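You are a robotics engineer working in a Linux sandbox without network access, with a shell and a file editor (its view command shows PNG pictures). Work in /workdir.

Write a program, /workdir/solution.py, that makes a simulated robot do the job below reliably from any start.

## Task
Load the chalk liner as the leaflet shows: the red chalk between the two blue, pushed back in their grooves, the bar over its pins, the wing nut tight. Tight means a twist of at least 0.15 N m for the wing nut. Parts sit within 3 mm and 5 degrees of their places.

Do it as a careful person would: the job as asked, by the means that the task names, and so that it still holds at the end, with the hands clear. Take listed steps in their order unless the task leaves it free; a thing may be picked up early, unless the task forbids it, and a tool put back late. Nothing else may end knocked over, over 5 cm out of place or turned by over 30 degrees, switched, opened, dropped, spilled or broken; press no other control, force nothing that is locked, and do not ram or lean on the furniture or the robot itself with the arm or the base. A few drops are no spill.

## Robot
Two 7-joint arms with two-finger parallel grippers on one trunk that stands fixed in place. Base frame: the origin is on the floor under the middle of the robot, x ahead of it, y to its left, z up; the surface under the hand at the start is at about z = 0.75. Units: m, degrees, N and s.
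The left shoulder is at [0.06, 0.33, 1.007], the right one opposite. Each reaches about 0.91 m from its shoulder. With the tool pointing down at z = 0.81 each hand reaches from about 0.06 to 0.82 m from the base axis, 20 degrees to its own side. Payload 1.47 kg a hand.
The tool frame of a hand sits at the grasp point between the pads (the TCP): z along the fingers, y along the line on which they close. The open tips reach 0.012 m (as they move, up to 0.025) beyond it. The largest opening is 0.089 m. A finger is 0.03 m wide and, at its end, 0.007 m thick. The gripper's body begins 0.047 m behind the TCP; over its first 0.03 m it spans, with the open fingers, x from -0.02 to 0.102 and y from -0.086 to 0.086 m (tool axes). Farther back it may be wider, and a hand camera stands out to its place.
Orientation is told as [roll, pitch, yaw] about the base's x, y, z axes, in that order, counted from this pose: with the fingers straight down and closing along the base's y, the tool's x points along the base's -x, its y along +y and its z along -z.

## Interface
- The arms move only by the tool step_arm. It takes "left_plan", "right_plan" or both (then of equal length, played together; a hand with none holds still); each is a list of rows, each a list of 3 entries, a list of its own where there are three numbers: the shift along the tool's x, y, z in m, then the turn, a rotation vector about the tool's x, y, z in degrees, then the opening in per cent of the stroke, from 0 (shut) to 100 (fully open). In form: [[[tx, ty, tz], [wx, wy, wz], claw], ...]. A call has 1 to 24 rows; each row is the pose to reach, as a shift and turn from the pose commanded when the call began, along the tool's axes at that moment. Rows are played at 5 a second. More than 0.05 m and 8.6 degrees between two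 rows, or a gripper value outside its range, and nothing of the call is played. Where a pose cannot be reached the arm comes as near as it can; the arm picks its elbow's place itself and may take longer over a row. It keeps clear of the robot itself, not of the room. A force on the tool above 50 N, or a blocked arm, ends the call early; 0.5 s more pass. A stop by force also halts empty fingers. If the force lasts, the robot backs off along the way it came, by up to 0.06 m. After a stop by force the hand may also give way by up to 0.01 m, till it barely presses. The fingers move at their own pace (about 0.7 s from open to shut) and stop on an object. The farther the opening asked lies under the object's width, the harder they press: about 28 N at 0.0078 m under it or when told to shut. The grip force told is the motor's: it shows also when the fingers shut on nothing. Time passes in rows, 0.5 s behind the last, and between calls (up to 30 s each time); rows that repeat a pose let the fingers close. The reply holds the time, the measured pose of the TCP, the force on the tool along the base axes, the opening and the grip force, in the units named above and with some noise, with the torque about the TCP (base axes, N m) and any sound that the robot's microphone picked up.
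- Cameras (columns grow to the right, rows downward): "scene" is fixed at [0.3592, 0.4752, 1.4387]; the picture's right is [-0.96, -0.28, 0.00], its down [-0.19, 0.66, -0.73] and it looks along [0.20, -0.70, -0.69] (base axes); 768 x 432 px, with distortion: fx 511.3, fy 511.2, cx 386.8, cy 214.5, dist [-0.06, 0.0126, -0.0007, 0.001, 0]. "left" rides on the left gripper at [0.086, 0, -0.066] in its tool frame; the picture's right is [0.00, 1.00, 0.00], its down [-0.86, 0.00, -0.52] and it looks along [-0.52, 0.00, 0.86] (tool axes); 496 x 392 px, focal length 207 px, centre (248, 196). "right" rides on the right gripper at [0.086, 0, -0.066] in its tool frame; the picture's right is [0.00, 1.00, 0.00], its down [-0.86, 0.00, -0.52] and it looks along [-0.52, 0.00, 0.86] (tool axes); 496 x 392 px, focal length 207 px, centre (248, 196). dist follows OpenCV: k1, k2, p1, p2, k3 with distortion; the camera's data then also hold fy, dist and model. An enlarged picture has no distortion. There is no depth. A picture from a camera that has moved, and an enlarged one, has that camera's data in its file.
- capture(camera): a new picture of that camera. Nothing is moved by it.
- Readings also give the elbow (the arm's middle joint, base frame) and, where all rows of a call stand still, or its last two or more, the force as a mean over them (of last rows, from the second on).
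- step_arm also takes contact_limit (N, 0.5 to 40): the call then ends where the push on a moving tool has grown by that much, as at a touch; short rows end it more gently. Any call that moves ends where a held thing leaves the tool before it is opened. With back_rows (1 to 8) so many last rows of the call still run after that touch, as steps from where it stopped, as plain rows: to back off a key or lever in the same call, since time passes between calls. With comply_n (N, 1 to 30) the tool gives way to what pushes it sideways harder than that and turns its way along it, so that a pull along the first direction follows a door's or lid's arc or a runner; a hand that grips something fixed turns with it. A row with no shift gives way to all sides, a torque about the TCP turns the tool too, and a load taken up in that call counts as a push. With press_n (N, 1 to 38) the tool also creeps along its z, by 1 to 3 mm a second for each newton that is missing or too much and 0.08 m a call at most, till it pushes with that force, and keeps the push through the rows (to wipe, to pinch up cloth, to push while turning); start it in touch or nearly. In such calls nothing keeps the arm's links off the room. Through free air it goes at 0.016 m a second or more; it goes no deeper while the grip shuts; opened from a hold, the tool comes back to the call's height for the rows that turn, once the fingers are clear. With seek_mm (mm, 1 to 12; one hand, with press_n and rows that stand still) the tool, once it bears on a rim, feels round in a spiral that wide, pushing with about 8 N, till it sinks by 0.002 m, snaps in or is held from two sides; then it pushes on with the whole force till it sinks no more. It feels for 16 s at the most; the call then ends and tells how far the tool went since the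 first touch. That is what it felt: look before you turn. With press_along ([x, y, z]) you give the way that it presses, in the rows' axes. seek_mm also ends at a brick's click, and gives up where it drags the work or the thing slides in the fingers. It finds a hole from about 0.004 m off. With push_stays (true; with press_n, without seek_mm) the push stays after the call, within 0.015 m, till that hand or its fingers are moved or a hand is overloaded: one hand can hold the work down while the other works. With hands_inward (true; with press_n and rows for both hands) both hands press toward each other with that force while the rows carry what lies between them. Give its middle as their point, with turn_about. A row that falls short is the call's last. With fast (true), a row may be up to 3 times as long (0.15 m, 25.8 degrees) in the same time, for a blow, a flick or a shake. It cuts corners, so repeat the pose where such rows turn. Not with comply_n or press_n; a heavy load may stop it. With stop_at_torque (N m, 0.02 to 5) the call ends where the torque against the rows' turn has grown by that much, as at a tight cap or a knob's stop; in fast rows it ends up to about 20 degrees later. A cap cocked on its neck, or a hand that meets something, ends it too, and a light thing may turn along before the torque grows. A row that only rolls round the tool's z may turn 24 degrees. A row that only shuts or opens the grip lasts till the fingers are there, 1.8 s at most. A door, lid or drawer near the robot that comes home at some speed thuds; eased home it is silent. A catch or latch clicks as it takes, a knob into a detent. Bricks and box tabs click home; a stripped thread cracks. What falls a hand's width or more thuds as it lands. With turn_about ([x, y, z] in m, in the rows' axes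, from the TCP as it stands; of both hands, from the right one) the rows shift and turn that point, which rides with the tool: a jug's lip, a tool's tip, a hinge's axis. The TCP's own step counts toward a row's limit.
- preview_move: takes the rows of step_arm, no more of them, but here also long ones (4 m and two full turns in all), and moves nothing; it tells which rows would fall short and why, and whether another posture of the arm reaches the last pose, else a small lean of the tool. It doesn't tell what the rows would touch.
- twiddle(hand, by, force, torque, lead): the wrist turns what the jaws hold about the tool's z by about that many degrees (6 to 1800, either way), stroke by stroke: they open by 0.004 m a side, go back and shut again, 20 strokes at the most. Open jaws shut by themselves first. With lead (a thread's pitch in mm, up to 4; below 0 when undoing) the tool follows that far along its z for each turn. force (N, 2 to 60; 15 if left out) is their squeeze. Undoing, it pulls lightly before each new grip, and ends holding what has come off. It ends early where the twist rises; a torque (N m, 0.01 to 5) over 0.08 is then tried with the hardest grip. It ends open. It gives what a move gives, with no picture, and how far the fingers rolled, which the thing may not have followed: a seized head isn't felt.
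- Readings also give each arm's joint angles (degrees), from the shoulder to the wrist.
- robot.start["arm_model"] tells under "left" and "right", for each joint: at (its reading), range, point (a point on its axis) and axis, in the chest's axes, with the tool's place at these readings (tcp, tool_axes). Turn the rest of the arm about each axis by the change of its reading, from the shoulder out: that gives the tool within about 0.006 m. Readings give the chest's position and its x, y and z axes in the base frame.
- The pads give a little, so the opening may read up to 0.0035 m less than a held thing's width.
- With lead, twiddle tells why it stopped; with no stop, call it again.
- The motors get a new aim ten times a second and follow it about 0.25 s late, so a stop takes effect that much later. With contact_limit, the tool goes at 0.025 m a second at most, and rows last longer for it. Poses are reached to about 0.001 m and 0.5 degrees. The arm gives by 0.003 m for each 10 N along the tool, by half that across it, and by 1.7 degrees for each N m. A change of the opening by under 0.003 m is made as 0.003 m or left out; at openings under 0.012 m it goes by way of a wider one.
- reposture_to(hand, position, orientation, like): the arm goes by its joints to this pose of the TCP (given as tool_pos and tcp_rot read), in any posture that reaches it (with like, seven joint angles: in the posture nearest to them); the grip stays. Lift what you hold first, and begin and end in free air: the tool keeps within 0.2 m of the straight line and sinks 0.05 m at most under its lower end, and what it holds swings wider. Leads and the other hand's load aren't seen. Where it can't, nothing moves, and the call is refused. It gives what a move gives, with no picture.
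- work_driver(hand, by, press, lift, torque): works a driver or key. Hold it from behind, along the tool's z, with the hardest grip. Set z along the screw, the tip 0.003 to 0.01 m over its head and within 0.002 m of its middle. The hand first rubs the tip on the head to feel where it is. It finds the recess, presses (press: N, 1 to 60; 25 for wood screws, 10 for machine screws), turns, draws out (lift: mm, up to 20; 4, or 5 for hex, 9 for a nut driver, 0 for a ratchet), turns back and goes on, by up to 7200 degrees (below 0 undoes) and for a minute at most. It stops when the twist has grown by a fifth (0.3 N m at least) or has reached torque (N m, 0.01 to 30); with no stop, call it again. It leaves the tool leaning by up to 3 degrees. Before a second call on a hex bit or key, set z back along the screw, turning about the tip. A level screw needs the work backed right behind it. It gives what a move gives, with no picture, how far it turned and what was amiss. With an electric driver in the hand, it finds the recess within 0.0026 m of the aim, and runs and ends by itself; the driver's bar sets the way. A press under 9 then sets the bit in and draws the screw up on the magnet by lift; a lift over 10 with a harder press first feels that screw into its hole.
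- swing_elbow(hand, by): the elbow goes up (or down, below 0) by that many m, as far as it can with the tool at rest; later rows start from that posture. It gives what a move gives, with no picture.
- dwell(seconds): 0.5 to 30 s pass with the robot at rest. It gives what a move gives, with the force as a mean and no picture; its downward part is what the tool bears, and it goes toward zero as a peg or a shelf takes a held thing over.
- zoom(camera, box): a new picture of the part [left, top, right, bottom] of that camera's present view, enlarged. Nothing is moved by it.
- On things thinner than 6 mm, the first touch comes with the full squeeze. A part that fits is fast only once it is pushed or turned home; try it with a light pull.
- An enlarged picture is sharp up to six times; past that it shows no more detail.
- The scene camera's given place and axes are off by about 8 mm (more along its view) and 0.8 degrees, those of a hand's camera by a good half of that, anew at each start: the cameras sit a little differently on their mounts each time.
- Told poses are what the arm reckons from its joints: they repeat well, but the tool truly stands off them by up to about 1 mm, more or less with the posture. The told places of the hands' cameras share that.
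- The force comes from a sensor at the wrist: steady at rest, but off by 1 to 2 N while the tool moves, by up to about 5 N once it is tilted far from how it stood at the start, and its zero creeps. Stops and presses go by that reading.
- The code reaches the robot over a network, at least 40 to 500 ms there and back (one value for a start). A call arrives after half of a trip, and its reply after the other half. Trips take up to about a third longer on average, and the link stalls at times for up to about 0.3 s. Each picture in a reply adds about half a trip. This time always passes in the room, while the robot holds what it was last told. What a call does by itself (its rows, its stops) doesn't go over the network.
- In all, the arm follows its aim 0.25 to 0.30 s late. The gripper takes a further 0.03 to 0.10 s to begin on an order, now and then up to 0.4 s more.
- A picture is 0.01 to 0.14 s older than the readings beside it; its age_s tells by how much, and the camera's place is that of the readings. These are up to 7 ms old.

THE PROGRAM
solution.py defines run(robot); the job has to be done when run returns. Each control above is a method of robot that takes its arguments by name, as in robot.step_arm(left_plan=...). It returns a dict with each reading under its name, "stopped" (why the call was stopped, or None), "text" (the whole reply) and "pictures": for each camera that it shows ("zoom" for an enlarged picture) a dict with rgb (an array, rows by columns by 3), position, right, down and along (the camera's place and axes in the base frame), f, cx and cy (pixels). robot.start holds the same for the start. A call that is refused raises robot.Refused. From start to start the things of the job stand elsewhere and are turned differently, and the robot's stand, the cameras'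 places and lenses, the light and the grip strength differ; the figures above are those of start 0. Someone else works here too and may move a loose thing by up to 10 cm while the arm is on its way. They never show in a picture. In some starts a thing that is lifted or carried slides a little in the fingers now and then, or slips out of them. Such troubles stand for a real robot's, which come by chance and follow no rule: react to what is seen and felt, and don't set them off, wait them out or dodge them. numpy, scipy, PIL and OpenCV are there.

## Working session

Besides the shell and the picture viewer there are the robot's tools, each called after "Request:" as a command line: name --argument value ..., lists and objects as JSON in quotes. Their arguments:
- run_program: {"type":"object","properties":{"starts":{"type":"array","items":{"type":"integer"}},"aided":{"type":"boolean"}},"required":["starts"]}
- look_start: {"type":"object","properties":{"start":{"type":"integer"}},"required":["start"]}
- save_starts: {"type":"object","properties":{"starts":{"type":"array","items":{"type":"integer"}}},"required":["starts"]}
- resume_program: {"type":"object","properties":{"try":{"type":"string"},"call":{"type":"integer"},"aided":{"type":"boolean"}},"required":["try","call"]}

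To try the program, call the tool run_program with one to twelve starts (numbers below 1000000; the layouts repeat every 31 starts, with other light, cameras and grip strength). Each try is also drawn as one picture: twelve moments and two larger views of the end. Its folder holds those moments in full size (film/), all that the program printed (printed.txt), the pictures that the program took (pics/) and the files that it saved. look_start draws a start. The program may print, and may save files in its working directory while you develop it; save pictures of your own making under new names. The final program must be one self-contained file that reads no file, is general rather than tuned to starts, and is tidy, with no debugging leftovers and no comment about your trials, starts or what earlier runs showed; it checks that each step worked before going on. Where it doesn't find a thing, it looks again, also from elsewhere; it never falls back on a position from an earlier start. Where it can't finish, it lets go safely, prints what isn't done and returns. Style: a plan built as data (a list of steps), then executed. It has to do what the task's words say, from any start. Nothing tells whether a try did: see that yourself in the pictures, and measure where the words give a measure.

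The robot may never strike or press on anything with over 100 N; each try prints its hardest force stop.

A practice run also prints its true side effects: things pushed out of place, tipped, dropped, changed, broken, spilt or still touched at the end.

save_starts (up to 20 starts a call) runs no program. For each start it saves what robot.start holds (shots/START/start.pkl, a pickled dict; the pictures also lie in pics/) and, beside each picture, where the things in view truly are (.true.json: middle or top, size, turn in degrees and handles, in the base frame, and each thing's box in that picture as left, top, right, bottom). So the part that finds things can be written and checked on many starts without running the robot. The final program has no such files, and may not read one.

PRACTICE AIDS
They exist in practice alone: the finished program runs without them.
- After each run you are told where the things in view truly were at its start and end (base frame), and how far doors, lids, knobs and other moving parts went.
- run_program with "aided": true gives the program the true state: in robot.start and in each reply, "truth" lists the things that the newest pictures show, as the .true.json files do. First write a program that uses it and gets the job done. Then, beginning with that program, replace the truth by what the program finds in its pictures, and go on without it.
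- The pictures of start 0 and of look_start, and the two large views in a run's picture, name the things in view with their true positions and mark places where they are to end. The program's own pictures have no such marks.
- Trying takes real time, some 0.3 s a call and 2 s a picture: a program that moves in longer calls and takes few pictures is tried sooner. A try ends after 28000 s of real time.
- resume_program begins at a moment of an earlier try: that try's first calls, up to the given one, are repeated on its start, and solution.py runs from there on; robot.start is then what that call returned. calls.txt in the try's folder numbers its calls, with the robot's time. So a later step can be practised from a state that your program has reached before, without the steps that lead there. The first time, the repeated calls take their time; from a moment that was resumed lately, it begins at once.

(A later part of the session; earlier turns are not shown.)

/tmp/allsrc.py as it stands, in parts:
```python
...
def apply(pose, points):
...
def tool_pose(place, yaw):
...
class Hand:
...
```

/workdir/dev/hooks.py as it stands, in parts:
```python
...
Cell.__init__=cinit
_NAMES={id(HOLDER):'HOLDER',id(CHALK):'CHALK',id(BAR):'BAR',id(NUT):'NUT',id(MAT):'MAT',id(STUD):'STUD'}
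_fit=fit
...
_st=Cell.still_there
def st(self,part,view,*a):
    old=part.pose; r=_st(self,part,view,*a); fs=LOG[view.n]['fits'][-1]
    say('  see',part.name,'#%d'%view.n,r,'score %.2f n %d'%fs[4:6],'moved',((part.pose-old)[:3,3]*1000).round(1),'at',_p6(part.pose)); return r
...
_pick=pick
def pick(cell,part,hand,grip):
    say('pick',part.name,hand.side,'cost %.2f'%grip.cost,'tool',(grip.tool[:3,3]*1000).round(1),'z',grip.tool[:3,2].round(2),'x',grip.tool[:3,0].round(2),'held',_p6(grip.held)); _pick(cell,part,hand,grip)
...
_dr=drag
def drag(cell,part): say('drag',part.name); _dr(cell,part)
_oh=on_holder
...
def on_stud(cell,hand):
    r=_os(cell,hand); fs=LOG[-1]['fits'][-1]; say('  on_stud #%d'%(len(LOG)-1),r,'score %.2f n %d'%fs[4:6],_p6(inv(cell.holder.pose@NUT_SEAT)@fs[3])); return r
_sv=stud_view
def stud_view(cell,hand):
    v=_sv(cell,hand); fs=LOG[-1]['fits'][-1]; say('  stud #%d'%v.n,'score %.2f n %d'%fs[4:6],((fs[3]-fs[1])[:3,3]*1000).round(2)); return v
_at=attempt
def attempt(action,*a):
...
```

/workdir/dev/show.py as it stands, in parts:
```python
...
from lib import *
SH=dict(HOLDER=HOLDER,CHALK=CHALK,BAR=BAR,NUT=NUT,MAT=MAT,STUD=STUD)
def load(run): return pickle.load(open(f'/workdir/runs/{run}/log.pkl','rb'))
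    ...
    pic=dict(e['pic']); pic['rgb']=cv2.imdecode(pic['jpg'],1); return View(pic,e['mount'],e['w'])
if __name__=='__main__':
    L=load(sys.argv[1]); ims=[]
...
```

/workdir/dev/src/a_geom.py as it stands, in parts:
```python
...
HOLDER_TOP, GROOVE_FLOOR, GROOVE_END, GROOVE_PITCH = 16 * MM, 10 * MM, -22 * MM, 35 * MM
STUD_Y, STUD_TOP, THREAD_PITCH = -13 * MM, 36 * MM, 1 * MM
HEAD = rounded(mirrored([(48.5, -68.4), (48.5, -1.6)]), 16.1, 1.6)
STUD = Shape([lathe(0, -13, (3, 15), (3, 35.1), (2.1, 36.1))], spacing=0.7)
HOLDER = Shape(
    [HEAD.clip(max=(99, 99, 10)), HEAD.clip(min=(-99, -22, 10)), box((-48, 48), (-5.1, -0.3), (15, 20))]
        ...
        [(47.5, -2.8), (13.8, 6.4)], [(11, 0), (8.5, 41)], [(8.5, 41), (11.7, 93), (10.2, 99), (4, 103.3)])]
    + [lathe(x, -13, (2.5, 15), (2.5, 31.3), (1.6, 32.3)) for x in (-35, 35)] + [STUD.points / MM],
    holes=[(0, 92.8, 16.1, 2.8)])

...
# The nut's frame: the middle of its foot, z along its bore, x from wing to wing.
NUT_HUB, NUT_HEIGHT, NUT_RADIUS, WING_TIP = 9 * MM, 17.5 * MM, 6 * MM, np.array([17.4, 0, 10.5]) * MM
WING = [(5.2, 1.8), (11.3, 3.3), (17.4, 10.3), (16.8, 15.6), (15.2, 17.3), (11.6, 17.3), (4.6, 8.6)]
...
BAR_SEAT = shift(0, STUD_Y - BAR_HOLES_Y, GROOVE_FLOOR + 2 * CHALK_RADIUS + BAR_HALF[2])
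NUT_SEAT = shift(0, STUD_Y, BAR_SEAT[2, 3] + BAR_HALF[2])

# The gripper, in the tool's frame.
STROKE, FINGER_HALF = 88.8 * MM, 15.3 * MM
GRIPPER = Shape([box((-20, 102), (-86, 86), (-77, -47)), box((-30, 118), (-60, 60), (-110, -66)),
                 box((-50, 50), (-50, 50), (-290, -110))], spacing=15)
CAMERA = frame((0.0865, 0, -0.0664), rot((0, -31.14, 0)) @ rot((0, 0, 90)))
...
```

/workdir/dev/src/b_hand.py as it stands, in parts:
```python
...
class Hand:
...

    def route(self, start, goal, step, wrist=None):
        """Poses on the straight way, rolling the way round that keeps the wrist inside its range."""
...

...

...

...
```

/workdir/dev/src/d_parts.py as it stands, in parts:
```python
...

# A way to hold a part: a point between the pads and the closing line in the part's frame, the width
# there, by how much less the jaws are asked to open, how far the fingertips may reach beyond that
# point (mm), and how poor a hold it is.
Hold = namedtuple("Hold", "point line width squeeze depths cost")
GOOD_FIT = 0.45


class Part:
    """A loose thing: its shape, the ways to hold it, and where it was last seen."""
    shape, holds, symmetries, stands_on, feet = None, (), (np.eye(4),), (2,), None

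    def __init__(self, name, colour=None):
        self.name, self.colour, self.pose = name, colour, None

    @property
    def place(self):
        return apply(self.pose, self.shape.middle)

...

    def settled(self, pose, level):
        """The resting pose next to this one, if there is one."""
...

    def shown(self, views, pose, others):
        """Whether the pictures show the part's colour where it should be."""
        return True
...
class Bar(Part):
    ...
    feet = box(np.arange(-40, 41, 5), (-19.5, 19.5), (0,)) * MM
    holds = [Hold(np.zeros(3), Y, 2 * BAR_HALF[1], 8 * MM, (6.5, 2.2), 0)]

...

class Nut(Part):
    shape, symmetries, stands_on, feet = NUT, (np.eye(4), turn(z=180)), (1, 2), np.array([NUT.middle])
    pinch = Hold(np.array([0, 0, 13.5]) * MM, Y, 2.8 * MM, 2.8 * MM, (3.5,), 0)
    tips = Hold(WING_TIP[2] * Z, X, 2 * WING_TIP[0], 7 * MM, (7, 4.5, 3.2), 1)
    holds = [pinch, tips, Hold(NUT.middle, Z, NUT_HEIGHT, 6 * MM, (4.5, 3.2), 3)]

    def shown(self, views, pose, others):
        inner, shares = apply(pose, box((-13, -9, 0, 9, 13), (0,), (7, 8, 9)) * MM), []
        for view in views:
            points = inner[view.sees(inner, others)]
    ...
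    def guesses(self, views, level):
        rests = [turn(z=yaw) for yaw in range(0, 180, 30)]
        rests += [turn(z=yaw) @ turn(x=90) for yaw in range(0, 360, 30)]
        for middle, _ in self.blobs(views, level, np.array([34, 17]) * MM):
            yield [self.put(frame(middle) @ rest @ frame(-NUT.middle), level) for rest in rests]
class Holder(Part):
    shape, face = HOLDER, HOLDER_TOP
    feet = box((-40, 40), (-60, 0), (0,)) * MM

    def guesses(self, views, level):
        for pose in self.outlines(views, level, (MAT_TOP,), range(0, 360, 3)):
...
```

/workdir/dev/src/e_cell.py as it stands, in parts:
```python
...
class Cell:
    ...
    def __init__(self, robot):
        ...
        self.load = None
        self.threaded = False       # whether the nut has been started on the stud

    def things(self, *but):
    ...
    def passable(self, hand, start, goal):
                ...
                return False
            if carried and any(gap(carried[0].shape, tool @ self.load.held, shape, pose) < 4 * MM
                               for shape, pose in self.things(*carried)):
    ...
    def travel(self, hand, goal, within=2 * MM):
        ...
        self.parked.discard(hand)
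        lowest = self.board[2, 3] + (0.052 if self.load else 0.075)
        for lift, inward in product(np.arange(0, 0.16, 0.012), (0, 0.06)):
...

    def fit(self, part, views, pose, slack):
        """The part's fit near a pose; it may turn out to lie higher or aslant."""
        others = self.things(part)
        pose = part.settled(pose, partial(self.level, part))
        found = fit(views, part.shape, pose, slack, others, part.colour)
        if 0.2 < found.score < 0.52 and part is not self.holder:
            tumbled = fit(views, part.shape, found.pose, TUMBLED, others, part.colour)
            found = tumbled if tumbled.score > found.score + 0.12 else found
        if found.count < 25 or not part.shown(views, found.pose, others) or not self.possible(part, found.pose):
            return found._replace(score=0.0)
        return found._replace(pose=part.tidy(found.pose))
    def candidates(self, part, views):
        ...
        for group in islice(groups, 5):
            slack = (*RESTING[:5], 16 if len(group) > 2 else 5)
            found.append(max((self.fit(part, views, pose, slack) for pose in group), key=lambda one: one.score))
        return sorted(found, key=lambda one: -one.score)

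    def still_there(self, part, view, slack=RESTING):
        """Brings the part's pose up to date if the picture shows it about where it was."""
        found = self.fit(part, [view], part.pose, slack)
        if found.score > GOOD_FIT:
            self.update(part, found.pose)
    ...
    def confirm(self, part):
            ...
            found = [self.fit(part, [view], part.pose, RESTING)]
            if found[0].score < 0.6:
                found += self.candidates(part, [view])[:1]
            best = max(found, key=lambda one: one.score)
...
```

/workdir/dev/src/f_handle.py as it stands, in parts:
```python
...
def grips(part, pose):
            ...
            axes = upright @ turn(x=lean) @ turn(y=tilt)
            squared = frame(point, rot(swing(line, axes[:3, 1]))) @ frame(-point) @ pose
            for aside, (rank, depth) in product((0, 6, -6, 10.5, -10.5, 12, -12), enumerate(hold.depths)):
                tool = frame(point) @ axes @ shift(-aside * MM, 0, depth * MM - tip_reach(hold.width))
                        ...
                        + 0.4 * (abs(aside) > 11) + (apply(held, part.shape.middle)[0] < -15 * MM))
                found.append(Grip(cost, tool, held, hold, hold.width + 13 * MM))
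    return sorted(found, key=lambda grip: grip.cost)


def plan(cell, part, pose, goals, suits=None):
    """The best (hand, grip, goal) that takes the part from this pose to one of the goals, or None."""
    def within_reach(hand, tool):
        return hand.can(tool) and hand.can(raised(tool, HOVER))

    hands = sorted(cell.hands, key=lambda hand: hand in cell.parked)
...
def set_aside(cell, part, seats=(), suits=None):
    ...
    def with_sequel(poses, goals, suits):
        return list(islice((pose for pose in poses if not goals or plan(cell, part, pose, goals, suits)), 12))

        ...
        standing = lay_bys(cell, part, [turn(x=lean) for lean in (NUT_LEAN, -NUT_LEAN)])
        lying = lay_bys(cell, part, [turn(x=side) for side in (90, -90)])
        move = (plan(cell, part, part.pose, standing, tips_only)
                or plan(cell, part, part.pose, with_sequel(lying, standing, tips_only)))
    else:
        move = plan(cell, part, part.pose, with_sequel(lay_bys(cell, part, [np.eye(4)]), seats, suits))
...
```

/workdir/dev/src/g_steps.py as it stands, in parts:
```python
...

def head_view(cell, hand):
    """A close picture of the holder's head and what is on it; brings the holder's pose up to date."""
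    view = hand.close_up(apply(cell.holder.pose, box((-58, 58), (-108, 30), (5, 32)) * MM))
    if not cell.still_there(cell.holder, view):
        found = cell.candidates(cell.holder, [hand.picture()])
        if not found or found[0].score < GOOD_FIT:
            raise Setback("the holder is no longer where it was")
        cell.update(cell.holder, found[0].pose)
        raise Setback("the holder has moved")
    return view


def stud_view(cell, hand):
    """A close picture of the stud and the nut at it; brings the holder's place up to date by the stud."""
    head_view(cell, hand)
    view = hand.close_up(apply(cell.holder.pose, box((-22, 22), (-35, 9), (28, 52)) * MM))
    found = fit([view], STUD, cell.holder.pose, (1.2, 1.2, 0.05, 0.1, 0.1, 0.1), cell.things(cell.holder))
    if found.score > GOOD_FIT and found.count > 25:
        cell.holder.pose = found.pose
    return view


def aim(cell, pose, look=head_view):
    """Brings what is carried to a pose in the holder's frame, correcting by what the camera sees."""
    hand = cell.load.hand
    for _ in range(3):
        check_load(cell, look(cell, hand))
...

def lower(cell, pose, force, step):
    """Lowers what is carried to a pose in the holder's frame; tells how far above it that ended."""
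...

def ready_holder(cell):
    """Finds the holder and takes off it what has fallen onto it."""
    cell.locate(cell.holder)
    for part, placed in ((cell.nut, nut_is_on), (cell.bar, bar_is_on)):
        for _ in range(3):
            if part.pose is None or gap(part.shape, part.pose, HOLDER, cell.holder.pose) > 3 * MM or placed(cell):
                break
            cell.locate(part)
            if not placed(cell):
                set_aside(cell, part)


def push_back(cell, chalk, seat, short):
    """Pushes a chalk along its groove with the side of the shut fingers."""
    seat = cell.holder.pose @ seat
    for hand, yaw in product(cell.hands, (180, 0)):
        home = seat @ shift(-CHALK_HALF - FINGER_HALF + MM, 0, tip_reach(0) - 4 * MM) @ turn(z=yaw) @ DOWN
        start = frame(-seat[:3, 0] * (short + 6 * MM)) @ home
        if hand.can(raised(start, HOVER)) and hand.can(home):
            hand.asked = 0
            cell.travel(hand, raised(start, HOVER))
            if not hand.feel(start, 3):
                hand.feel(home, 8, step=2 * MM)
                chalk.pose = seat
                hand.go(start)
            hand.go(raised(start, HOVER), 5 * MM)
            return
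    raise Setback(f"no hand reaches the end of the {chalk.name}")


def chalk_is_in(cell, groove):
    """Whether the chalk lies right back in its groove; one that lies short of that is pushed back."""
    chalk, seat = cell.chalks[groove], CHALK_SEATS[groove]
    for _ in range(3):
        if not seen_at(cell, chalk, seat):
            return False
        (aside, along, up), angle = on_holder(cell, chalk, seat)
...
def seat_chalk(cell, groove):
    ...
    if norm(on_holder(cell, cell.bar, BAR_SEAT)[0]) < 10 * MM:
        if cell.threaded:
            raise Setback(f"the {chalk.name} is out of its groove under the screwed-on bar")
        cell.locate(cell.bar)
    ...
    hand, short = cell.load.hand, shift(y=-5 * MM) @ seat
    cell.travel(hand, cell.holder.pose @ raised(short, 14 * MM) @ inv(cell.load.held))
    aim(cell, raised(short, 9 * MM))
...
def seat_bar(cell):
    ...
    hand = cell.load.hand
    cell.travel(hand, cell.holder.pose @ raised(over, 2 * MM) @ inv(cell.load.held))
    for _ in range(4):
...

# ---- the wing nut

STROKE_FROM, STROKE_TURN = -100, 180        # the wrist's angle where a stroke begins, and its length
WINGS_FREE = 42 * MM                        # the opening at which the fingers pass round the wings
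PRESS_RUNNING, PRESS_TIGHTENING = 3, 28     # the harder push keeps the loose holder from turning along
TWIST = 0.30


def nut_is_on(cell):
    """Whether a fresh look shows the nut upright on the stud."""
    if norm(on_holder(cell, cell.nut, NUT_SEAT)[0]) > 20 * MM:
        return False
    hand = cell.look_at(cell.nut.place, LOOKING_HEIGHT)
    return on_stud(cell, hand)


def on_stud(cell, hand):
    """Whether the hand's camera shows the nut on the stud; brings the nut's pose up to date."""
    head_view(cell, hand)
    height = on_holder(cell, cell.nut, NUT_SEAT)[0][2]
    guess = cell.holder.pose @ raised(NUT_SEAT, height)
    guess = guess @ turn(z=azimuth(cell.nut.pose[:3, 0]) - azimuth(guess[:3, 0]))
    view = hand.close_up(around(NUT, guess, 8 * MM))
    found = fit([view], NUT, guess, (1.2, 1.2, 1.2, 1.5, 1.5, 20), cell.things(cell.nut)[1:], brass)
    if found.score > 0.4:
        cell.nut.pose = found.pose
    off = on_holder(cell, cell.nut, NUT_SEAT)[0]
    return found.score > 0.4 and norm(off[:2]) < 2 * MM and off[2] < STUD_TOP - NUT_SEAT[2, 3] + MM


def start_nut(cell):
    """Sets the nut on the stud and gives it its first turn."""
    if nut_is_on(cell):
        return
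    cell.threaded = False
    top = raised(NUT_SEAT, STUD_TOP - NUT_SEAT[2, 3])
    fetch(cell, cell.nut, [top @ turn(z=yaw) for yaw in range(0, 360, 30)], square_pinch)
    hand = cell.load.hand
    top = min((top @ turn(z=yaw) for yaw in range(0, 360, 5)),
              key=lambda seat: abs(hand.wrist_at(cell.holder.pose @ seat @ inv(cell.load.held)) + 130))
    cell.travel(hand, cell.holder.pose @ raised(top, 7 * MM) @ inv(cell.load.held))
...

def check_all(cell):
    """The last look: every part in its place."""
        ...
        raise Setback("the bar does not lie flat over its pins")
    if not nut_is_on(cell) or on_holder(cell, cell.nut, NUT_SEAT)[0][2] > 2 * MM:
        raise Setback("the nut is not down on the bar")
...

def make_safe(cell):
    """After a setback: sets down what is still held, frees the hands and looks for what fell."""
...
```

```bash
cd /workdir; cat > /tmp/t.py <<'EOF'
import sys; sys.path.insert(0,'/workdir/dev')
from show import *
L=load('016_start27')
for n,lev in ((52,762),(53,762),(54,762),(64,762),(65,762),(66,762),(71,750),(72,750),(73,750)):
    f=max([f for f in L[n]['fits'] if f[0]=='NUT'],key=lambda f:f[4])
    t=time.time(); g=fit([getview(L[n])],NUT,f[3],(2,2,2,6,6,6),(),brass); t=time.time()-t
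    print(n,g.pose[2,:3].round(3),'%.2f'%g.score,'low %.1f'%(apply(g.pose,NUT.points)[:,2].min()*1000-lev),'tips',(apply(g.pose,WING_TIP*[[1,1,1],[-1,1,1]])[:,2]*1000-lev).round(1),'t %.2f'%t)
h=ConvexHull(NUT.points); com=np.array([0,0,7.5e-3])
for e in np.unique(h.equations.round(4),axis=0):
    d=-(e[:3]@com+e[3]); p=com+e[:3]*d
    if (h.equations[:,:3]@p+h.equations[:,3]).max()<2e-6: print(-e[:3],d)
import json
for s in (1,4,6,9,14,16,17,18,22,27,28):
    T={}
    for f in glob.glob(f'/workdir/shots/{s}/pics/*.true.json'):
        j=json.load(open(f))
        for t in (j if isinstance(j,list) else j.get('things',j)): T[t['name']]=t
    n=T['wing nut']; b=np.array(T['clamp bar']['centre'][:2])+(0.005,-0.195)
    print(s,n['centre'],((np.array(n['centre'][:2])-b)*1000).round(),n['yaw'],n.get('tilt'),n['foot_top_z'])
EOF
python3 /tmp/t.py
```

```text
52 [-0.071  0.995 -0.067] 0.70 low 0.1 tips [4.6 7.1] t 0.07
53 [-0.299  0.954 -0.01 ] 0.68 low -0.3 tips [ 1.1 11.5] t 0.07
54 [-0.276  0.961 -0.014] 0.67 low -0.2 tips [ 1.4 11. ] t 0.05
64 [-0.007  0.863 -0.505] 0.72 low -0.4 tips [4.2 4.5] t 0.05
65 [-0.017  0.86  -0.51 ] 0.69 low -0.4 tips [4.2 4.8] t 0.04
66 [ 0.022  0.881 -0.473] 0.71 low -0.2 tips [5.  4.2] t 0.05
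71 [ 0.28  0.96 -0.01] 0.61 low -2.1 tips [ 9.2 -0.5] t 0.05
72 [ 0.29   0.957 -0.016] 0.61 low -1.9 tips [ 9.5 -0.6] t 0.05
73 [ 0.273  0.962 -0.022] 0.62 low -1.0 tips [10.   0.5] t 0.05
[ 0.1276  0.9693 -0.2101] 0.00532425
[ 0.1276 -0.9693 -0.2101] 0.00532425
[-0. -0.  1.] 0.0075
[ 0.  0. -1.] 0.0098
[-0.1276  0.9693 -0.2101] 0.00532425
[-0.1276 -0.9693 -0.2101] 0.00532425
1 [0.701, 0.171, 0.768] [ 76. 196.] 28.0 90 [0.762, 0.774]
4 [0.681, 0.263, 0.768] [106. 188.] -81.0 90 [0.762, 0.774]
6 [0.681, 0.172, 0.768] [106. 197.] -56.0 90 [0.762, 0.774]
9 [0.683, 0.137, 0.768] [108. 212.] -136.0 90 [0.762, 0.774]
14 [0.825, 0.058, 0.768] [100. 183.] 71.0 90 [0.762, 0.774]
16 [0.732, 0.215, 0.768] [107. 190.] -109.0 90 [0.762, 0.774]
17 [0.715, 0.185, 0.768] [ 90. 210.] 97.0 90 [0.762, 0.774]
18 [0.7, 0.139, 0.768] [ 75. 214.] -72.0 90 [0.762, 0.774]
22 [0.718, 0.252, 0.768] [ 93. 177.] -170.0 90 [0.762, 0.774]
27 [0.658, 0.177, 0.768] [ 83. 202.] -70.0 90 [0.762, 0.774]
28 [0.759, 0.08, 0.768] [ 84. 205.] -36.0 90 [0.762, 0.774]
```

```bash
cd /workdir; cat > /tmp/t.py <<'EOF'
import sys; sys.path.insert(0,'/workdir/dev')
from lib import *
import json
for s in range(31):
    T={}
    for f in glob.glob(f'/workdir/shots/{s}/pics/*.true.json'):
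        j=json.load(open(f))
        for t in (j if isinstance(j,list) else j.get('things',j)): T[t['name']]=t
    b=np.array(T['clamp bar']['centre'][:2])+(0.005,-0.195)
    class R: start=pickle.load(open(f'shots/{s}/start.pkl','rb'))
    hs=[Hand(R,'left'),Hand(R,'right')]
    tool=tool_pose(np.r_[b+(0,-0.013),0.763+0.036+0.035+0.012],0)
    print(s,b.round(3),[round(h.spare_reach(tool)*1000) for h in hs],hs[0].shoulder.round(3),end=' | ' if s%2==0 else '\n')
EOF
python3 /tmp/t.py
```

```text
0 [ 0.575 -0.075] [55, 148] [0.06  0.33  1.007] | 1 [ 0.625 -0.025] [44, 82] [0.06  0.33  1.007]
2 [ 0.675 -0.025] [2, 38] [0.06  0.33  1.007] | 3 [0.625 0.025] [70, 58] [0.06  0.33  1.007]
4 [0.575 0.075] [137, 71] [0.06  0.33  1.007] | 5 [ 0.675 -0.125] [-54, 74] [0.06  0.33  1.007]
6 [ 0.575 -0.025] [85, 126] [0.06  0.33  1.007] | 7 [ 0.575 -0.025] [85, 126] [0.06  0.33  1.007]
8 [ 0.625 -0.125] [-15, 121] [0.06  0.33  1.007] | 9 [ 0.575 -0.075] [55, 148] [0.06  0.33  1.007]
10 [ 0.625 -0.075] [16, 103] [0.06  0.33  1.007] | 11 [ 0.675 -0.125] [-53, 74] [0.06  0.33  1.007]
12 [ 0.675 -0.025] [3, 38] [0.06  0.33  1.007] | 13 [0.675 0.025] [26, 15] [0.06  0.33  1.007]
14 [ 0.725 -0.125] [-93, 27] [0.06  0.33  1.007] | 15 [0.675 0.025] [26, 15] [0.06  0.33  1.007]
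16 [0.625 0.025] [70, 58] [0.06  0.33  1.007] | 17 [ 0.625 -0.025] [44, 82] [0.06  0.33  1.007]
18 [ 0.625 -0.075] [16, 103] [0.06  0.33  1.007] | 19 [ 0.625 -0.025] [44, 82] [0.06  0.33  1.007]
20 [0.625 0.075] [93, 31] [0.06  0.33  1.007] | 21 [ 0.725 -0.125] [-94, 27] [0.06  0.33  1.007]
22 [0.625 0.075] [93, 31] [0.06  0.33  1.007] | 23 [ 0.675 -0.025] [2, 38] [0.06  0.33  1.007]
24 [ 0.675 -0.075] [-24, 58] [0.06  0.33  1.007] | 25 [0.575 0.075] [137, 71] [0.06  0.33  1.007]
26 [ 0.675 -0.025] [2, 38] [0.06  0.33  1.007] | 27 [ 0.575 -0.025] [85, 126] [0.06  0.33  1.007]
28 [ 0.675 -0.125] [-53, 74] [0.06  0.33  1.007] | 29 [ 0.625 -0.075] [16, 104] [0.06  0.33  1.007]
30 [0.625 0.075] [93, 31] [0.06  0.33  1.007] | 
```

```bash
cd /workdir; cp -r dev/src /tmp/src_019; cat > /tmp/p.py <<'EOF'
import sys; sys.path.insert(0,'/workdir/dev')
from ed import *
# ---- geometry
sub('a_geom.py',[
('STUD_Y, STUD_TOP, THREAD_PITCH = -13 * MM, 36 * MM, 1 * MM','STUD_Y, STUD_TOP = -13 * MM, 36 * MM'),
('STUD = Shape([lathe(0, -13, (3, 15), (3, 35.1), (2.1, 36.1))], spacing=0.7)\n',''),
(''' for x in (-35, 35)] + [STUD.points / MM],''',''' for x in (-35, 35)]
    + [lathe(0, -13, (3, 15), (3, 35.1), (2.1, 36.1))],'''),
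('NUT_HUB, NUT_HEIGHT, NUT_RADIUS, WING_TIP = 9 * MM, 17.5 * MM, 6 * MM, np.array([17.4, 0, 10.5]) * MM','WING_TIP = np.array([17.4, 0, 10.5]) * MM'),
('''NUT_SEAT = shift(0, STUD_Y, BAR_SEAT[2, 3] + BAR_HALF[2])
''','''NUT_SEAT = shift(0, STUD_Y, BAR_SEAT[2, 3] + BAR_HALF[2])
NUT_START = shift(0, STUD_Y, STUD_TOP)
'''),
('''STROKE, FINGER_HALF = 88.8 * MM, 15.3 * MM
''','''STROKE, FINGER_HALF = 88.8 * MM, 15.3 * MM
GIVE = 0.3 * MM     # by how much the arm gives along the tool for each newton
'''),
])
sub('b_hand.py',[
('''    def route(self, start''','''    def ease(self):
        """Takes back a downward push, which is stored in the arm's give."""
        if self.force[2] > 1.5:
            self.play([(-Z * GIVE * (self.force[2] - 0.5) * share, np.zeros(3)) for share in (0.5, 1, 1)])

    def route(self, start'''),
])
# ---- parts
between('d_parts.py','# A way to hold a part','    def __init__(self, name','''# A way to hold a part: a point between the pads and the closing line in the part's frame, the width
# there, by how much less the jaws are asked to open, how far the fingertips may reach beyond that
# point (mm), how poor a hold it is, and by how much the part may shift in it (slacks for a fit).
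Hold = namedtuple("Hold", "point line width squeeze depths cost shifts",
                  defaults=(0, ((3, 1.5, 2, 1.5, 3, 1.5), (9, 1.5, 6, 3, 20, 3))))
GOOD_FIT = 0.45


class Part:
    """A loose thing: its shape, the ways to hold it, and where it was last seen.

    ups are the directions in its frame that point up when it rests; feet are the points under
    which it is borne.
    """
    shape, holds, symmetries, ups, feet = None, (), (np.eye(4),), (Z,), None

''')
between('d_parts.py','    def settled(self','    def shown(self','''    def resting(self, pose, level):
        """The pose next to this one in which the part would rest."""
        up = max((pose[:3, :3] @ same[:3, :3] @ up for up, same in product(self.ups, self.symmetries)),
                 key=lambda way: way[2])
        middle = apply(pose, self.shape.middle)
        return self.put(frame(middle, rot(swing(up, Z))) @ frame(-middle) @ pose, level)

''')
between('d_parts.py','class Nut(Part):','    def shown(self, views, pose, others):\n        inner','''class Nut(Part):
    shape, symmetries, feet = NUT, (np.eye(4), turn(z=180)), np.array([NUT.middle])
    ups = unit(np.array([Z, (0.28, 0.96, -0.015), (-0.28, 0.96, -0.015), (0, 0.866, -0.5), -Z]))
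    pinch = Hold(np.array([0, 0, 13.5]) * MM, Y, 2.8 * MM, 2.8 * MM, (3.2,), 0, ((0, 1, 4, 1, 0, 1),))
    tips = Hold(WING_TIP[2] * Z, X, 2 * WING_TIP[0], 7 * MM, (7, 4.5, 3.2), 1,
                ((3, 1.5, 2, 3, 3, 3), (5, 1.5, 5, 17, 20, 10)))
    holds = [pinch, tips]

''')
sub('d_parts.py',[
('''        rests = [turn(z=yaw) for yaw in range(0, 180, 30)]
        rests += [turn(z=yaw) @ turn(x=90) for yaw in range(0, 360, 30)]
''','''        rests = [turn(z=yaw) @ (turn(*swing(up, Z)) if up[2] > -0.9 else turn(x=180))
                 for up in self.ups for yaw in range(0, 360 if up[1] else 180, 30)]
'''),
('''    feet = box((-40, 40), (-60, 0), (0,)) * MM
''','''    feet = box((-40, 40), (-60, 0), (0,)) * MM
    holds = [Hold(np.array([0, 38, 8]) * MM, X, 23.5 * MM, 8 * MM, (5,))]
'''),
('8 * MM, (6.5, 2.2), 0)]','8 * MM, (6.5, 2.2))]'),
])
# ---- cell
between('e_cell.py','    def fit(self, part','        if found.count < 25','''    def fit(self, part, views, pose, slack):
        """The part's fit at rest near a pose; it may turn out to lie higher or aslant."""
        others = self.things(part)
        resting = part.resting(pose, partial(self.level, part))
        found = fit(views, part.shape, resting, slack, others, part.colour)
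        aslant = np.abs(apply(resting, part.shape.points) - apply(pose, part.shape.points)).max() > 2 * MM
        if found.score < 0.52 and (aslant or found.score > 0.2) and slack is RESTING and part is not self.holder:
            tumbled = fit(views, part.shape, pose if aslant else found.pose, TUMBLED, others, part.colour)
            found = tumbled if tumbled.score > found.score + 0.12 else found
''')
sub('e_cell.py',[
('''            slack = (*RESTING[:5], 16 if len(group) > 2 else 5)
''','''            slack = (*RESTING[:5], 16) if len(group) > 2 else RESTING
'''),
('''    def still_there(self, part, view, slack=RESTING):''','''    def still_there(self, part, view):'''),
('''        found = self.fit(part, [view], part.pose, slack)
        if found.score > GOOD_FIT:''','''        found = self.fit(part, [view], part.pose, RESTING)
        if found.score > GOOD_FIT:'''),
('''self.load.held, shape, pose) < 4 * MM''','''self.load.held, shape, pose) < 10 * MM'''),
('(0.052 if self.load else 0.075)','(0.064 if self.load else 0.075)'),
('''            if found[0].score < 0.6:
''','''            if found[0].score < 0.6 or (part is self.nut and part.pose[2, 2] < 0.9):
'''),
])
# ---- handling
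between('f_handle.py','def pick(cell','def drag(cell','''def take(cell, part, hand, grip):
    """Shuts the fingers on the part, looking once more from above it and once before shutting.

    Gives the part's pose in the tool's frame.
    """
    def look():
        before = apply(part.pose, grip.hold.point)
        if not cell.still_there(part, hand.close_up(around(part.shape, part.pose, 10 * MM))):
            raise Setback(f"the {part.name} is no longer where it was")
        return apply(part.pose, grip.hold.point) - before

    hand.asked = grip.opening
    cell.travel(hand, raised(grip.tool, HOVER))
    planned = part.pose
    moved, point = look(), apply(part.pose, grip.hold.point)
    tool = frame(point) @ turn(z=rotvec(part.pose @ inv(planned))[2]) @ frame(moved - point) @ grip.tool
    if not free(cell, part, grip, tool, -0.3 * MM):
        raise Setback(f"there is no room beside the {part.name}")
    goal = tool
    if low_wing(part.pose, grip):
        goal = raised(tool, cell.level(part, point[None]) + tip_reach(grip.hold.width) - 0.3 * MM - tool[2, 3])
    hand.go(raised(tool, 14 * MM), 0.7 * MM)
    if hand.feel(goal, 3) and hand.place[2] > goal[2, 3] + 1.5 * MM:
        raise Setback(f"the fingers met something on their way to the {part.name}")
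    moved = look()
    if norm(moved) > 3.5 * MM:
        raise Setback(f"the {part.name} has moved")
    hand.jaws(grip.hold.width - grip.hold.squeeze)
    if not hand.holding or not -4 * MM < hand.opening - grip.hold.width < 1.5 * MM:
        hand.jaws(grip.opening)
        raise Setback(f"the fingers did not shut on the {part.name}")
    return frame((moved + tool[:3, 3] - hand.place) @ tool[:3, :3] * (1, 0, 1)) @ grip.held


def pick(cell, part, hand, grip):
    cell.load = Load(hand, part, take(cell, part, hand, grip), grip)
    if hand.feel(raised(hand.pose, 15 * MM), 6, step=4 * MM):
        raise Setback(f"the {part.name} does not come up")
    check_load(cell)


def check_load(cell, view=None):
    """Makes sure that the part is still in the fingers, and measures how it sits there."""
    hand, part, held, grip = cell.load
    others = cell.things(part)[1:]
    if not hand.holding:
        raise Setback(f"the {part.name} has left the fingers")
    view = view or hand.close_up(around(part.shape, hand.pose @ held, 8 * MM))
    found = max((fit([view], part.shape, view.tool @ held, slack, others, part.colour, view.tool[:3, :3],
                     grip.hold.point) for slack in grip.hold.shifts), key=lambda one: one.score)
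    if found.score < 0.33:
        raise Setback(f"the {part.name} sits oddly in the fingers")
    cell.load = cell.load._replace(held=part.tidy(inv(view.tool) @ found.pose, -Z))
    part.pose = hand.pose @ cell.load.held


def let_go(cell):
    """Opens the fingers and takes the hand up off the part."""
    hand, part, held, grip = cell.load
    cell.load = None
    part.pose = part.resting(part.tidy(hand.pose @ held), partial(cell.level, part))
    hand.jaws(grip.opening)
    hand.move(raised(hand.pose, HOVER), 10 * MM)


def set_down(cell):
    """Lowers what is carried till it touches what is under it, and lets go."""
    hand, part, held, _ = cell.load
    bottom = apply(hand.pose @ held, part.shape.points)[:, 2].min()
    hand.feel(raised(hand.pose, cell.board[2, 3] - BOARD_THICKNESS - bottom - 3 * MM), 2.5, step=2.5 * MM)
    let_go(cell)


def put_down(cell, goal):
    """Takes what is carried to a pose on the table."""
    hand = cell.load.hand
    cell.travel(hand, raised(goal, 22 * MM) @ inv(cell.load.held))
    check_load(cell)
    tool = raised(goal, 15 * MM) @ inv(cell.load.held)
    if hand.off(tool)[1] > 4 and hand.can(tool) and cell.room(raised(tool, -15 * MM), hand.opening, cell.load.part) > 0:
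        hand.move(tool, 5 * MM)
    set_down(cell)


''')
sub('f_handle.py',[
('''            squared = frame(point, rot(swing(line, axes[:3, 1]))) @ frame(-point) @ pose
''','''            squared = frame(point, rot(swing(line, axes[:3, 1]) * (hold is not Nut.tips))) @ frame(-point) @ pose
'''),
('''                found.append(Grip(cost, tool, held, hold, hold.width + 13 * MM))
    return sorted(found, key=lambda grip: grip.cost)
''','''                found.append(Grip(cost, tool, held, hold, hold.width + 13 * MM))
    return sorted((grip for grip in found if not low_wing(pose, grip) or grip.tool[2, 2] < -0.999),
                  key=lambda grip: grip.cost)


def low_wing(pose, grip):
    """Whether one of the wing tips to be held lies on the ground, so that the fingers have to graze it."""
    return grip.hold is Nut.tips and abs(pose[2, 0]) > 0.14
'''),
('''        lying = lay_bys(cell, part, [turn(x=side) for side in (90, -90)])
        move = (plan(cell, part, part.pose, standing, tips_only)
                or plan(cell, part, part.pose, with_sequel(lying, standing, tips_only)))
''','''        lying = lay_bys(cell, part, [turn(*swing(up * (1, side, 1), Z)) for up in Nut.ups[1:3] for side in (1, -1)])
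        move = (plan(cell, part, part.pose, standing, tips_only)
                or plan(cell, part, part.pose, with_sequel(lying, standing, tips_only), tips_only))
'''),
('''        return list(islice((pose for pose in poses if not goals or plan(cell, part, pose, goals, suits)), 12))''',
 '''        return list(islice((pose for pose in poses if not goals or plan(cell, part, pose, goals, suits)), 16))'''),
])
# ---- steps
between('g_steps.py','def head_view(cell','def lower(cell','''def head_view(cell, hand):
    """A close picture of the holder's head and what is on it; brings the holder's pose up to date."""
    holder = cell.holder
    view = hand.close_up(apply(holder.pose, box((-58, 58), (-108, 30), (5, 32)) * MM))
    for angle in (0, -9, 9, -18, 18):
        found = cell.fit(holder, [view], holder.pose @ NUT_SEAT @ turn(z=angle) @ inv(NUT_SEAT), RESTING)
        if found.score > GOOD_FIT:
            cell.update(holder, found.pose)
            return view
    raise Setback("the holder is no longer where it was")


def aim(cell, pose):
    """Brings what is carried to a pose in the holder's frame, correcting by what the camera sees."""
    hand = cell.load.hand
    for _ in range(3):
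        check_load(cell, head_view(cell, hand))
        tool = cell.holder.pose @ pose @ inv(cell.load.held)
        distance, angle = hand.off(tool)
        if distance > 0.4 * MM or angle > 0.7:
            hand.go(tool, 0.5 * MM, step=5 * MM)
        if distance < 2 * MM and angle < 2:
            return


''')
between('g_steps.py','def ready_holder(cell','def push_back','''def ready_holder(cell):
    """Finds the holder, takes off it what has fallen onto it, and sees that it is within reach."""
    cell.locate(cell.holder)
    for part, placed in ((cell.nut, nut_is_on), (cell.bar, bar_is_on)):
        for _ in range(3):
            if part.pose is None or gap(part.shape, part.pose, HOLDER, cell.holder.pose) > 3 * MM or placed(cell):
                break
            cell.locate(part)
            if gap(part.shape, part.pose, HOLDER, cell.holder.pose) <= 3 * MM and not placed(cell):
                set_aside(cell, part)
    draw_holder_in(cell)


def draw_holder_in(cell):
    """Slides the holder nearer by its handle if it lies where no hand could turn the nut."""
    def spare(pose):
        return max(hand.spare_reach(tool_pose(apply(pose, (0, STUD_Y, 0.085)), 0)) for hand in cell.hands)

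    holder, goal = cell.holder, cell.holder.pose
    if spare(goal) > 12 * MM:
        return
    while spare(goal) < 22 * MM:
        goal = frame(-5 * MM * X) @ goal
    move = plan(cell, holder, holder.pose, [goal])
    if not move:
        raise Setback("the holder lies out of reach")
    hand, grip, _ = move
    held = take(cell, holder, hand, grip)
    hand.feel(frame(goal[:3, 3] - holder.pose[:3, 3]) @ hand.pose, 10)
    cell.update(holder, hand.pose @ held)
    hand.jaws(grip.opening)
    hand.go(raised(hand.pose, HOVER), 5 * MM, step=10 * MM)
    cell.locate(holder)


''')
sub('g_steps.py',[
('raised(short, 14 * MM) @ inv','raised(short, 22 * MM) @ inv'),
('raised(over, 2 * MM) @ inv','raised(over, 8 * MM) @ inv'),
])
between('g_steps.py','# ---- the wing nut','def check_all','''# ---- the wing nut

WRIST_RANGE = 150               # strokes keep the wrist within so many degrees of its middle
WINGS_FREE = 50 * MM            # the opening at which the fingers pass round the wings
# For each kind of stroke: the push that keeps the loose holder from turning along (N), and the
# twist that ends it (N m).  Tightening goes to twice the twist that is asked for.
RUNNING, TIGHTENING = (12, 0.12), (28, 0.30)


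def nut_height(cell):
    return on_holder(cell, cell.nut, NUT_SEAT)[0][2]


def nut_is_on(cell):
    """Whether a fresh look shows the nut upright on the stud."""
    if norm(on_holder(cell, cell.nut, NUT_SEAT)[0]) > 20 * MM:
        return False
    return on_stud(cell, cell.look_at(cell.nut.place, LOOKING_HEIGHT))


def on_stud(cell, hand):
    """Whether the hand's camera shows the nut on the stud; brings its height and turn up to date."""
    def on_axis(height, pose):
        seat = cell.holder.pose @ raised(NUT_SEAT, height)
        return seat @ turn(z=azimuth(pose[:3, 0]) - azimuth(seat[:3, 0]))

    head_view(cell, hand)
    highest = STUD_TOP - NUT_SEAT[2, 3]
    guess = on_axis(np.clip(nut_height(cell), 0, highest), cell.nut.pose)
    view = hand.close_up(around(NUT, guess, 8 * MM))
    found = fit([view], NUT, guess, (1.2, 1.2, 2, 1.5, 1.5, 20), cell.things(cell.nut)[1:], brass)
    # One picture tells the distance least well: slide the fit along the line of sight onto the stud.
    ray = unit(apply(found.pose, NUT.middle) - view.eye)
    place = found.pose[:3, 3] + ray * ((guess - found.pose)[:2, 3] @ ray[:2]) / (ray[:2] @ ray[:2] + 0.08)
    off = apply(inv(cell.holder.pose @ NUT_SEAT), place)
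    if found.score < 0.4 or norm(off[:2]) > 2 * MM or off[2] > highest + 1.5 * MM or found.pose[2, 2] < 0.99:
        return False
    cell.nut.pose = on_axis(off[2], found.pose)
    return True


def start_nut(cell):
    """Sets the nut on the stud; where the thread does not take, it tries a little to either side."""
    if nut_is_on(cell):
        return
    fetch(cell, cell.nut, [NUT_START @ turn(z=yaw) for yaw in range(0, 360, 30)], square_pinch)
    hand = cell.load.hand
    start = min((NUT_START @ turn(z=yaw) for yaw in range(0, 360, 5)),
                key=lambda seat: abs(hand.wrist_at(cell.holder.pose @ seat @ inv(cell.load.held)) + 120))
    cell.travel(hand, cell.holder.pose @ raised(start, 12 * MM) @ inv(cell.load.held))
    for aside in (0, 1.3, -1.3, 2.6, -2.6):
        aim(cell, start @ shift(aside * MM, 0, 4 * MM))
        if thread_takes(cell, start):
            break
        hand.move(raised(hand.pose, 5 * MM))
    else:
        raise Setback("the nut does not take the thread")
    cell.nut.pose, cell.load = hand.pose @ cell.load.held, None
    hand.jaws(WINGS_FREE)
    if not on_stud(cell, hand):
        raise Setback("the nut has not stayed on the stud")


def square_pinch(grip):
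    return grip.hold is Nut.pinch and grip.held[2, 2] < -0.999 and abs(grip.held[0, 3]) < MM


def thread_takes(cell, start):
    """Lowers the nut onto the stud, turns it a little and tries it with a light pull."""
    hand = cell.load.hand
    hand.rest()
    free_air = hand.force[2]
    if lower(cell, raised(start, -6 * MM), 2, 1.5 * MM) < MM:
        return False
    hand.spin(50, 10, press_n=4, stop_at_torque=RUNNING[1], turn_about=cell.load.held[:3, 3].tolist())
    hand.ease()
    hand.play([(-Z * MM * rise, np.zeros(3)) for rise in (0.5, 1, 1.5, 1.5, 1.5, 1.5)])
    if hand.force[2] > free_air - 0.5:
        return False
    hand.play([(Z * MM * sink, np.zeros(3)) for sink in (0.5, 1, 1.5)])
    return True


def take_wings(cell):
    """Shuts the fingers on the wings of the nut on the stud, the wrist ready for a stroke."""
    def pinch(hand):
        place = apply(cell.nut.pose, Nut.pinch.point) + (tip_reach(0) - 2.8 * MM) * Z
        return min((tool_pose(place, azimuth(cell.nut.pose[:3, 0]) + half) for half in (0, 180)),
                   key=lambda tool: abs(hand.wrist_at(tool) + WRIST_RANGE - 95))

    def check(hand):
        if not on_stud(cell, hand):
            raise Setback("the nut is not on the stud")

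    hand = max(cell.hands, key=lambda hand: min(hand.spare_reach(pinch(hand)), 20 * MM)
               + 12 * MM * (hand not in cell.parked))
    hand.asked = WINGS_FREE
    if hand.off(pinch(hand))[0] > 6 * MM:
        cell.travel(hand, raised(pinch(hand), HOVER))
        check(hand)
        hand.feel(pinch(hand), 3)
    else:
        hand.go(pinch(hand))
    check(hand)
    tool = pinch(hand)
    if hand.off(tool)[0] > 0.4 * MM or hand.off(tool)[1] > 1.5:
        hand.go(tool, 0.6 * MM, step=4 * MM)
    hand.jaws(0)
    if not hand.holding or hand.opening > 4.5 * MM:
        hand.jaws(WINGS_FREE)
        raise Setback("the fingers did not shut on the wings")
    return hand


def stroke(cell, press, twist):
    """Turns the nut clockwise by half a turn at most; gives the angle and whether the twist ended it."""
    hand = take_wings(cell)
    held, start = inv(hand.pose) @ cell.nut.pose, hand.wrist
    hand.rest(5, press_n=press)
    stopped = hand.spin(min(180, WRIST_RANGE - hand.wrist), press_n=press, stop_at_torque=twist)
    hand.ease()
    cell.nut.pose = hand.pose @ held
    hand.jaws(WINGS_FREE)
    return hand.wrist - start, "torque" in (stopped or "")


def run_nut_down(cell):
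    """Screws the nut on lightly till it stands just above the bar."""
    for _ in range(30):
        if nut_height(cell) < 1.6 * MM or stroke(cell, *RUNNING)[1]:
            return
    raise Setback("the nut does not run down the stud")


def tighten(cell):
    """Turns the nut till the twist is reached, and makes sure that it is reached again at once."""
    reached = False
    for _ in range(20):
        angle, twisted = stroke(cell, *TIGHTENING)
        if reached and twisted and angle < 25:
            return
        reached = twisted
    raise Setback("the nut does not come tight")


''')
sub('g_steps.py',[
('''        if cell.threaded:
''','''        if nut_is_on(cell):
'''),
('on_holder(cell, cell.nut, NUT_SEAT)[0][2] > 2 * MM','nut_height(cell) > 2 * MM'),
])
sub('e_cell.py',[('''        self.threaded = False       # whether the nut has been started on the stud
''','')])
between('g_steps.py','def make_safe(cell',None,'''def carry_to_table(cell):
    """Takes what is held over a free spot of the table, turning it as little as it can."""
    hand, part, held, _ = cell.load
    hand.move(raised(hand.pose, HOVER), 10 * MM)
    tools = [raised(pose, HOVER) @ inv(held) for pose in lay_bys(cell, part, [frame(axes=(hand.pose @ held)[:3, :3])])]
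    tools = [tool for tool in tools if hand.can(tool)]
    if tools:
        cell.travel(hand, min(tools, key=lambda tool: hand.off(tool)[1]))


def make_safe(cell):
    """After a setback: sets down what is still held, frees the hands and looks for what fell."""
    load = cell.load
    if load and load.hand.holding:
        try:
            carry_to_table(cell)
        finally:
            set_down(cell)
        return
    cell.load = None
    for hand in cell.hands:
        if hand.place[2] < TABLE_ABOUT + 0.1:
            hand.move(raised(hand.pose, HOVER), 10 * MM)
    if load:
        cell.locate(load.part)
''')
sub('/workdir/dev/hooks.py',[(",id(STUD):'STUD'}","}"),
("_p6(inv(cell.holder.pose@NUT_SEAT)@fs[3])); return r","_p6(inv(cell.holder.pose@NUT_SEAT)@fs[3]),'h %.2f'%(inv(cell.holder.pose@NUT_SEAT)@cell.nut.pose*1000)[2,3],'holder',_p6(cell.holder.pose)); return r"),
])
between('/workdir/dev/hooks.py','_sv=stud_view','_at=attempt','''_hv=head_view
def head_view(cell,hand):
    old=cell.holder.pose; v=_hv(cell,hand); fs=LOG[-1]['fits'][-1]
    say('  see holder #%d'%v.n,'score %.2f n %d'%fs[4:6],'moved',((cell.holder.pose-old)[:3,3]*1000).round(1),'at',_p6(cell.holder.pose)); return v
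_play=Hand.play
def play(self,rows,**k):
    r=_play(self,rows,**k)
    if CELL[0].load and CELL[0].load.part is CELL[0].nut and norm(rows[-1][0])<0.002 and norm(rows[-1][1])<0.01: say('    play',(rows[-1][0]*1000).round(2),'z %.1f'%(self.place[2]*1000),'F',self.force)
    return r
Hand.play=play
_ease=Hand.ease
def ease(self): _ease(self); say('    ease z %.1f'%(self.place[2]*1000),'F',self.force,'M',self.moment)
Hand.ease=ease
''')
sub('/workdir/dev/hooks.py',[("def st(self,part,view,*a):\n    old=part.pose; r=_st(self,part,view,*a); fs=LOG[view.n]['fits'][-1]","def st(self,part,view,*a):\n    old=part.pose; n0=len(LOG[view.n]['fits']); r=_st(self,part,view,*a); fs=max(LOG[view.n]['fits'][n0:],key=lambda f:f[4])")])
sub('/workdir/dev/show.py',[("MAT=MAT,STUD=STUD)","MAT=MAT,STUD=None)")])
EOF
python3 /tmp/p.py && dev/build.sh; python3 -m pyflakes solution.py 2>/dev/null | head; ls dev; cat dev/t_nut2.py | head -40
```

```text
1870 solution.py
base.py
build.sh
collect.py
ed.py
hooks.py
lib.py
m_l.npy
m_r.npy
mont.py
mot0.py
orth.py
show.py
src
t_cal.py
t_find.py
t_hold.py
t_ik.py
t_nut.py
t_nut2.py
t_ov.py
t_ov2.py
tri.py
tri2.py
vis0.py
import sys; sys.path.insert(0,'dev')
from lib import *
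for s in (0,21,14):
    L,T,b=pickle.load(open(f'runs/014_start{s}/log.pkl','rb'))
    c=np.array([t for t in T if t['name']=='wing nut'][0]['centre']); cb=np.array([t for t in T if t['name']=='clamp bar'][0]['centre'])
    touch={sd:r['pose'][2,3]-0.0242 for t,sd,r,p in L if t=='touch'}
    for n in (4,5):
        vs=[View(p,None,r['w']) for t,sd,r,p in L if sd=='left' and t.startswith('cal')]
        m=find_mat(vs[:2],touch['left']+0.013); mount,board,err=calibrate(vs[:n],m.pose)
        V={(t,sd):View(p,mount,r['w']) for t,sd,r,p in L if p is not None and sd=='left'}
        print(s,n,'mount',p6(mount),'touch',touch['left'])
        if s!=14:
          for k in ('nut0z','nut1z'):
            for sz in (0.01,3):
                f=fit([V[k,'left']],NUT,shift(c[0],c[1],board[2,3])@turn(z=90),(3,3,sz,1,1,5),colour=brass,rounds=4); print('   ',k,sz,((f.pose[:3,3]-[c[0],c[1],board[2,3]])*1000).round(2),round(f.score,2))
        for k in ('bar0z','bar1z'):
            for sz in (0.01,3):
                f=fit([V[k,'left']],BAR,shift(cb[0],cb[1],board[2,3]+0.012),(3,3,sz,1,1,3),rounds=4); print('   ',k,sz,((f.pose[:3,3]-[cb[0],cb[1],board[2,3]+0.012])*1000).round(2),rotvec(f.pose).round(2),round(f.score,2))
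```

```bash
cd /workdir; cat > dev/t_plan.py <<'EOF'
import sys; sys.path.insert(0,'/workdir/dev')
from lib import *
import json
def truth(s):
    T={}
    for f in glob.glob(f'/workdir/shots/{s}/pics/*.true.json'):
        j=json.load(open(f))
        for t in (j if isinstance(j,list) else j.get('things',j)): T[t['name']]=t
    return T
def mock(s):
    T=truth(s); b=np.array(T['clamp bar']['centre'][:2])+(0.005,-0.195)
    class R: start=pickle.load(open(f'/workdir/shots/{s}/start.pkl','rb'))
    c=Cell(R); c.board=shift(*b,0.762); c.holder.pose=shift(*b,0.763); c.bar.pose=c.holder.pose@BAR_SEAT
    for k in range(3): c.chalks[k].pose=c.holder.pose@CHALK_SEATS[k]
    c.parked={c.left}; c.locate=lambda part: None
    return c,T
OUT=[]
def pick(cell,part,hand,grip):
    cell.load=Load(hand,part,grip.held,grip); cell.parked=set(cell.hands)-{hand}
    OUT.append('%s c%.1f z%s'%(hand.side[0],grip.cost,grip.tool[:3,2].round(1)))
def put_down(cell,goal):
    l=cell.load; cell.load=None; l.part.pose=l.part.resting(goal,partial(cell.level,l.part)); t=goal@inv(l.held)
    OUT.append('put z%s x%s w%.0f;'%(t[:3,2].round(1),t[:3,0].round(1),l.hand.wrist_at(t)))
def drag(cell,part): part.pose=shift(-0.035)@part.pose; OUT.append('drag;')
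if __name__=='__main__':
  for s in map(int,sys.argv[1:]):
    for k in (1,):
        c,T=mock(s); n=T['wing nut']; OUT.clear()
        R=turn(z=n['yaw'])@turn(*swing(Nut.ups[k]*(1,-1,1),Z)) if n['foot_top_z'][1]<0.776 else turn(z=90)
        if s==27: print(rotvec(R),R[2,:3])
        c.nut.pose=c.nut.put(frame(n['centre'])@R@frame(-NUT.middle),partial(c.level,c.nut))
        t=time.time()
        try: fetch(c,c.nut,[NUT_START@turn(z=y) for y in range(0,360,30)],square_pinch)
        except Setback as e: OUT.append(str(e))
        print(s,k,'%.1fs'%(time.time()-t),' '.join(OUT),flush=True)
EOF
timeout 550 python3 dev/t_plan.py 27 1 4 6 9 14 16 17 18 22 28
```

```text
[-90.5433  30.7173 -54.0243] [ 0.28   -0.9599 -0.015 ]Traceback (most recent call last):
  File "/workdir/dev/t_plan.py", line 33, in <module>
    try: fetch(c,c.nut,[NUT_START@turn(z=y) for y in range(0,360,30)],square_pinch)
         ~~~~~^^^^^^^^^^^^^^^^^^^^^^^^^^^^^^^^^^^^^^^^^^^^^^^^^^^^^^^^^^^^^^^^^^^^^
  File "/tmp/allsrc.py", line 1296, in fetch
    set_aside(cell, part, goals, suits)
    ~~~~~~~~~^^^^^^^^^^^^^^^^^^^^^^^^^^
  File "/tmp/allsrc.py", line 1281, in set_aside
    pick(cell, part, *move[:2])
    ~~~~^^^^^^^^^^^^^^^^^^^^^^^
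  File "/tmp/allsrc.py", line 1199, in pick
    cell.load = Load(hand, part, take(cell, part, hand, grip), grip)
                                 ~~~~^^^^^^^^^^^^^^^^^^^^^^^^
  File "/tmp/allsrc.py", line 1176, in take
    cell.travel(hand, raised(grip.tool, HOVER))
    ~~~~~~~~~~~^^^^^^^^^^^^^^^^^^^^^^^^^^^^^^^^
  File "/tmp/allsrc.py", line 942, in travel
    self.park(other)
    ~~~~~~~~~^^^^^^^
  File "/tmp/allsrc.py", line 968, in park
    hand.move(rest, step)
    ~~~~~~~~~^^^^^^^^^^^^
  File "/tmp/allsrc.py", line 413, in move
    if self.play([(pose[:3, 3], rotvec(pose)) for pose in inv(self.pose) @ part], **options):
       ~~~~~~~~~^^^^^^^^^^^^^^^^^^^^^^^^^^^^^^^^^^^^^^^^^^^^^^^^^^^^^^^^^^^^^^^^^^^^^^^^^^^^
  File "/tmp/allsrc.py", line 370, in play
    return self.call(self.robot.step_arm, **{f"{self.side}_plan": plan}, **options)
                     ^^^^^^^^^^^^^^^^^^^
AttributeError: type object 'R' has no attribute 'step_arm'
```

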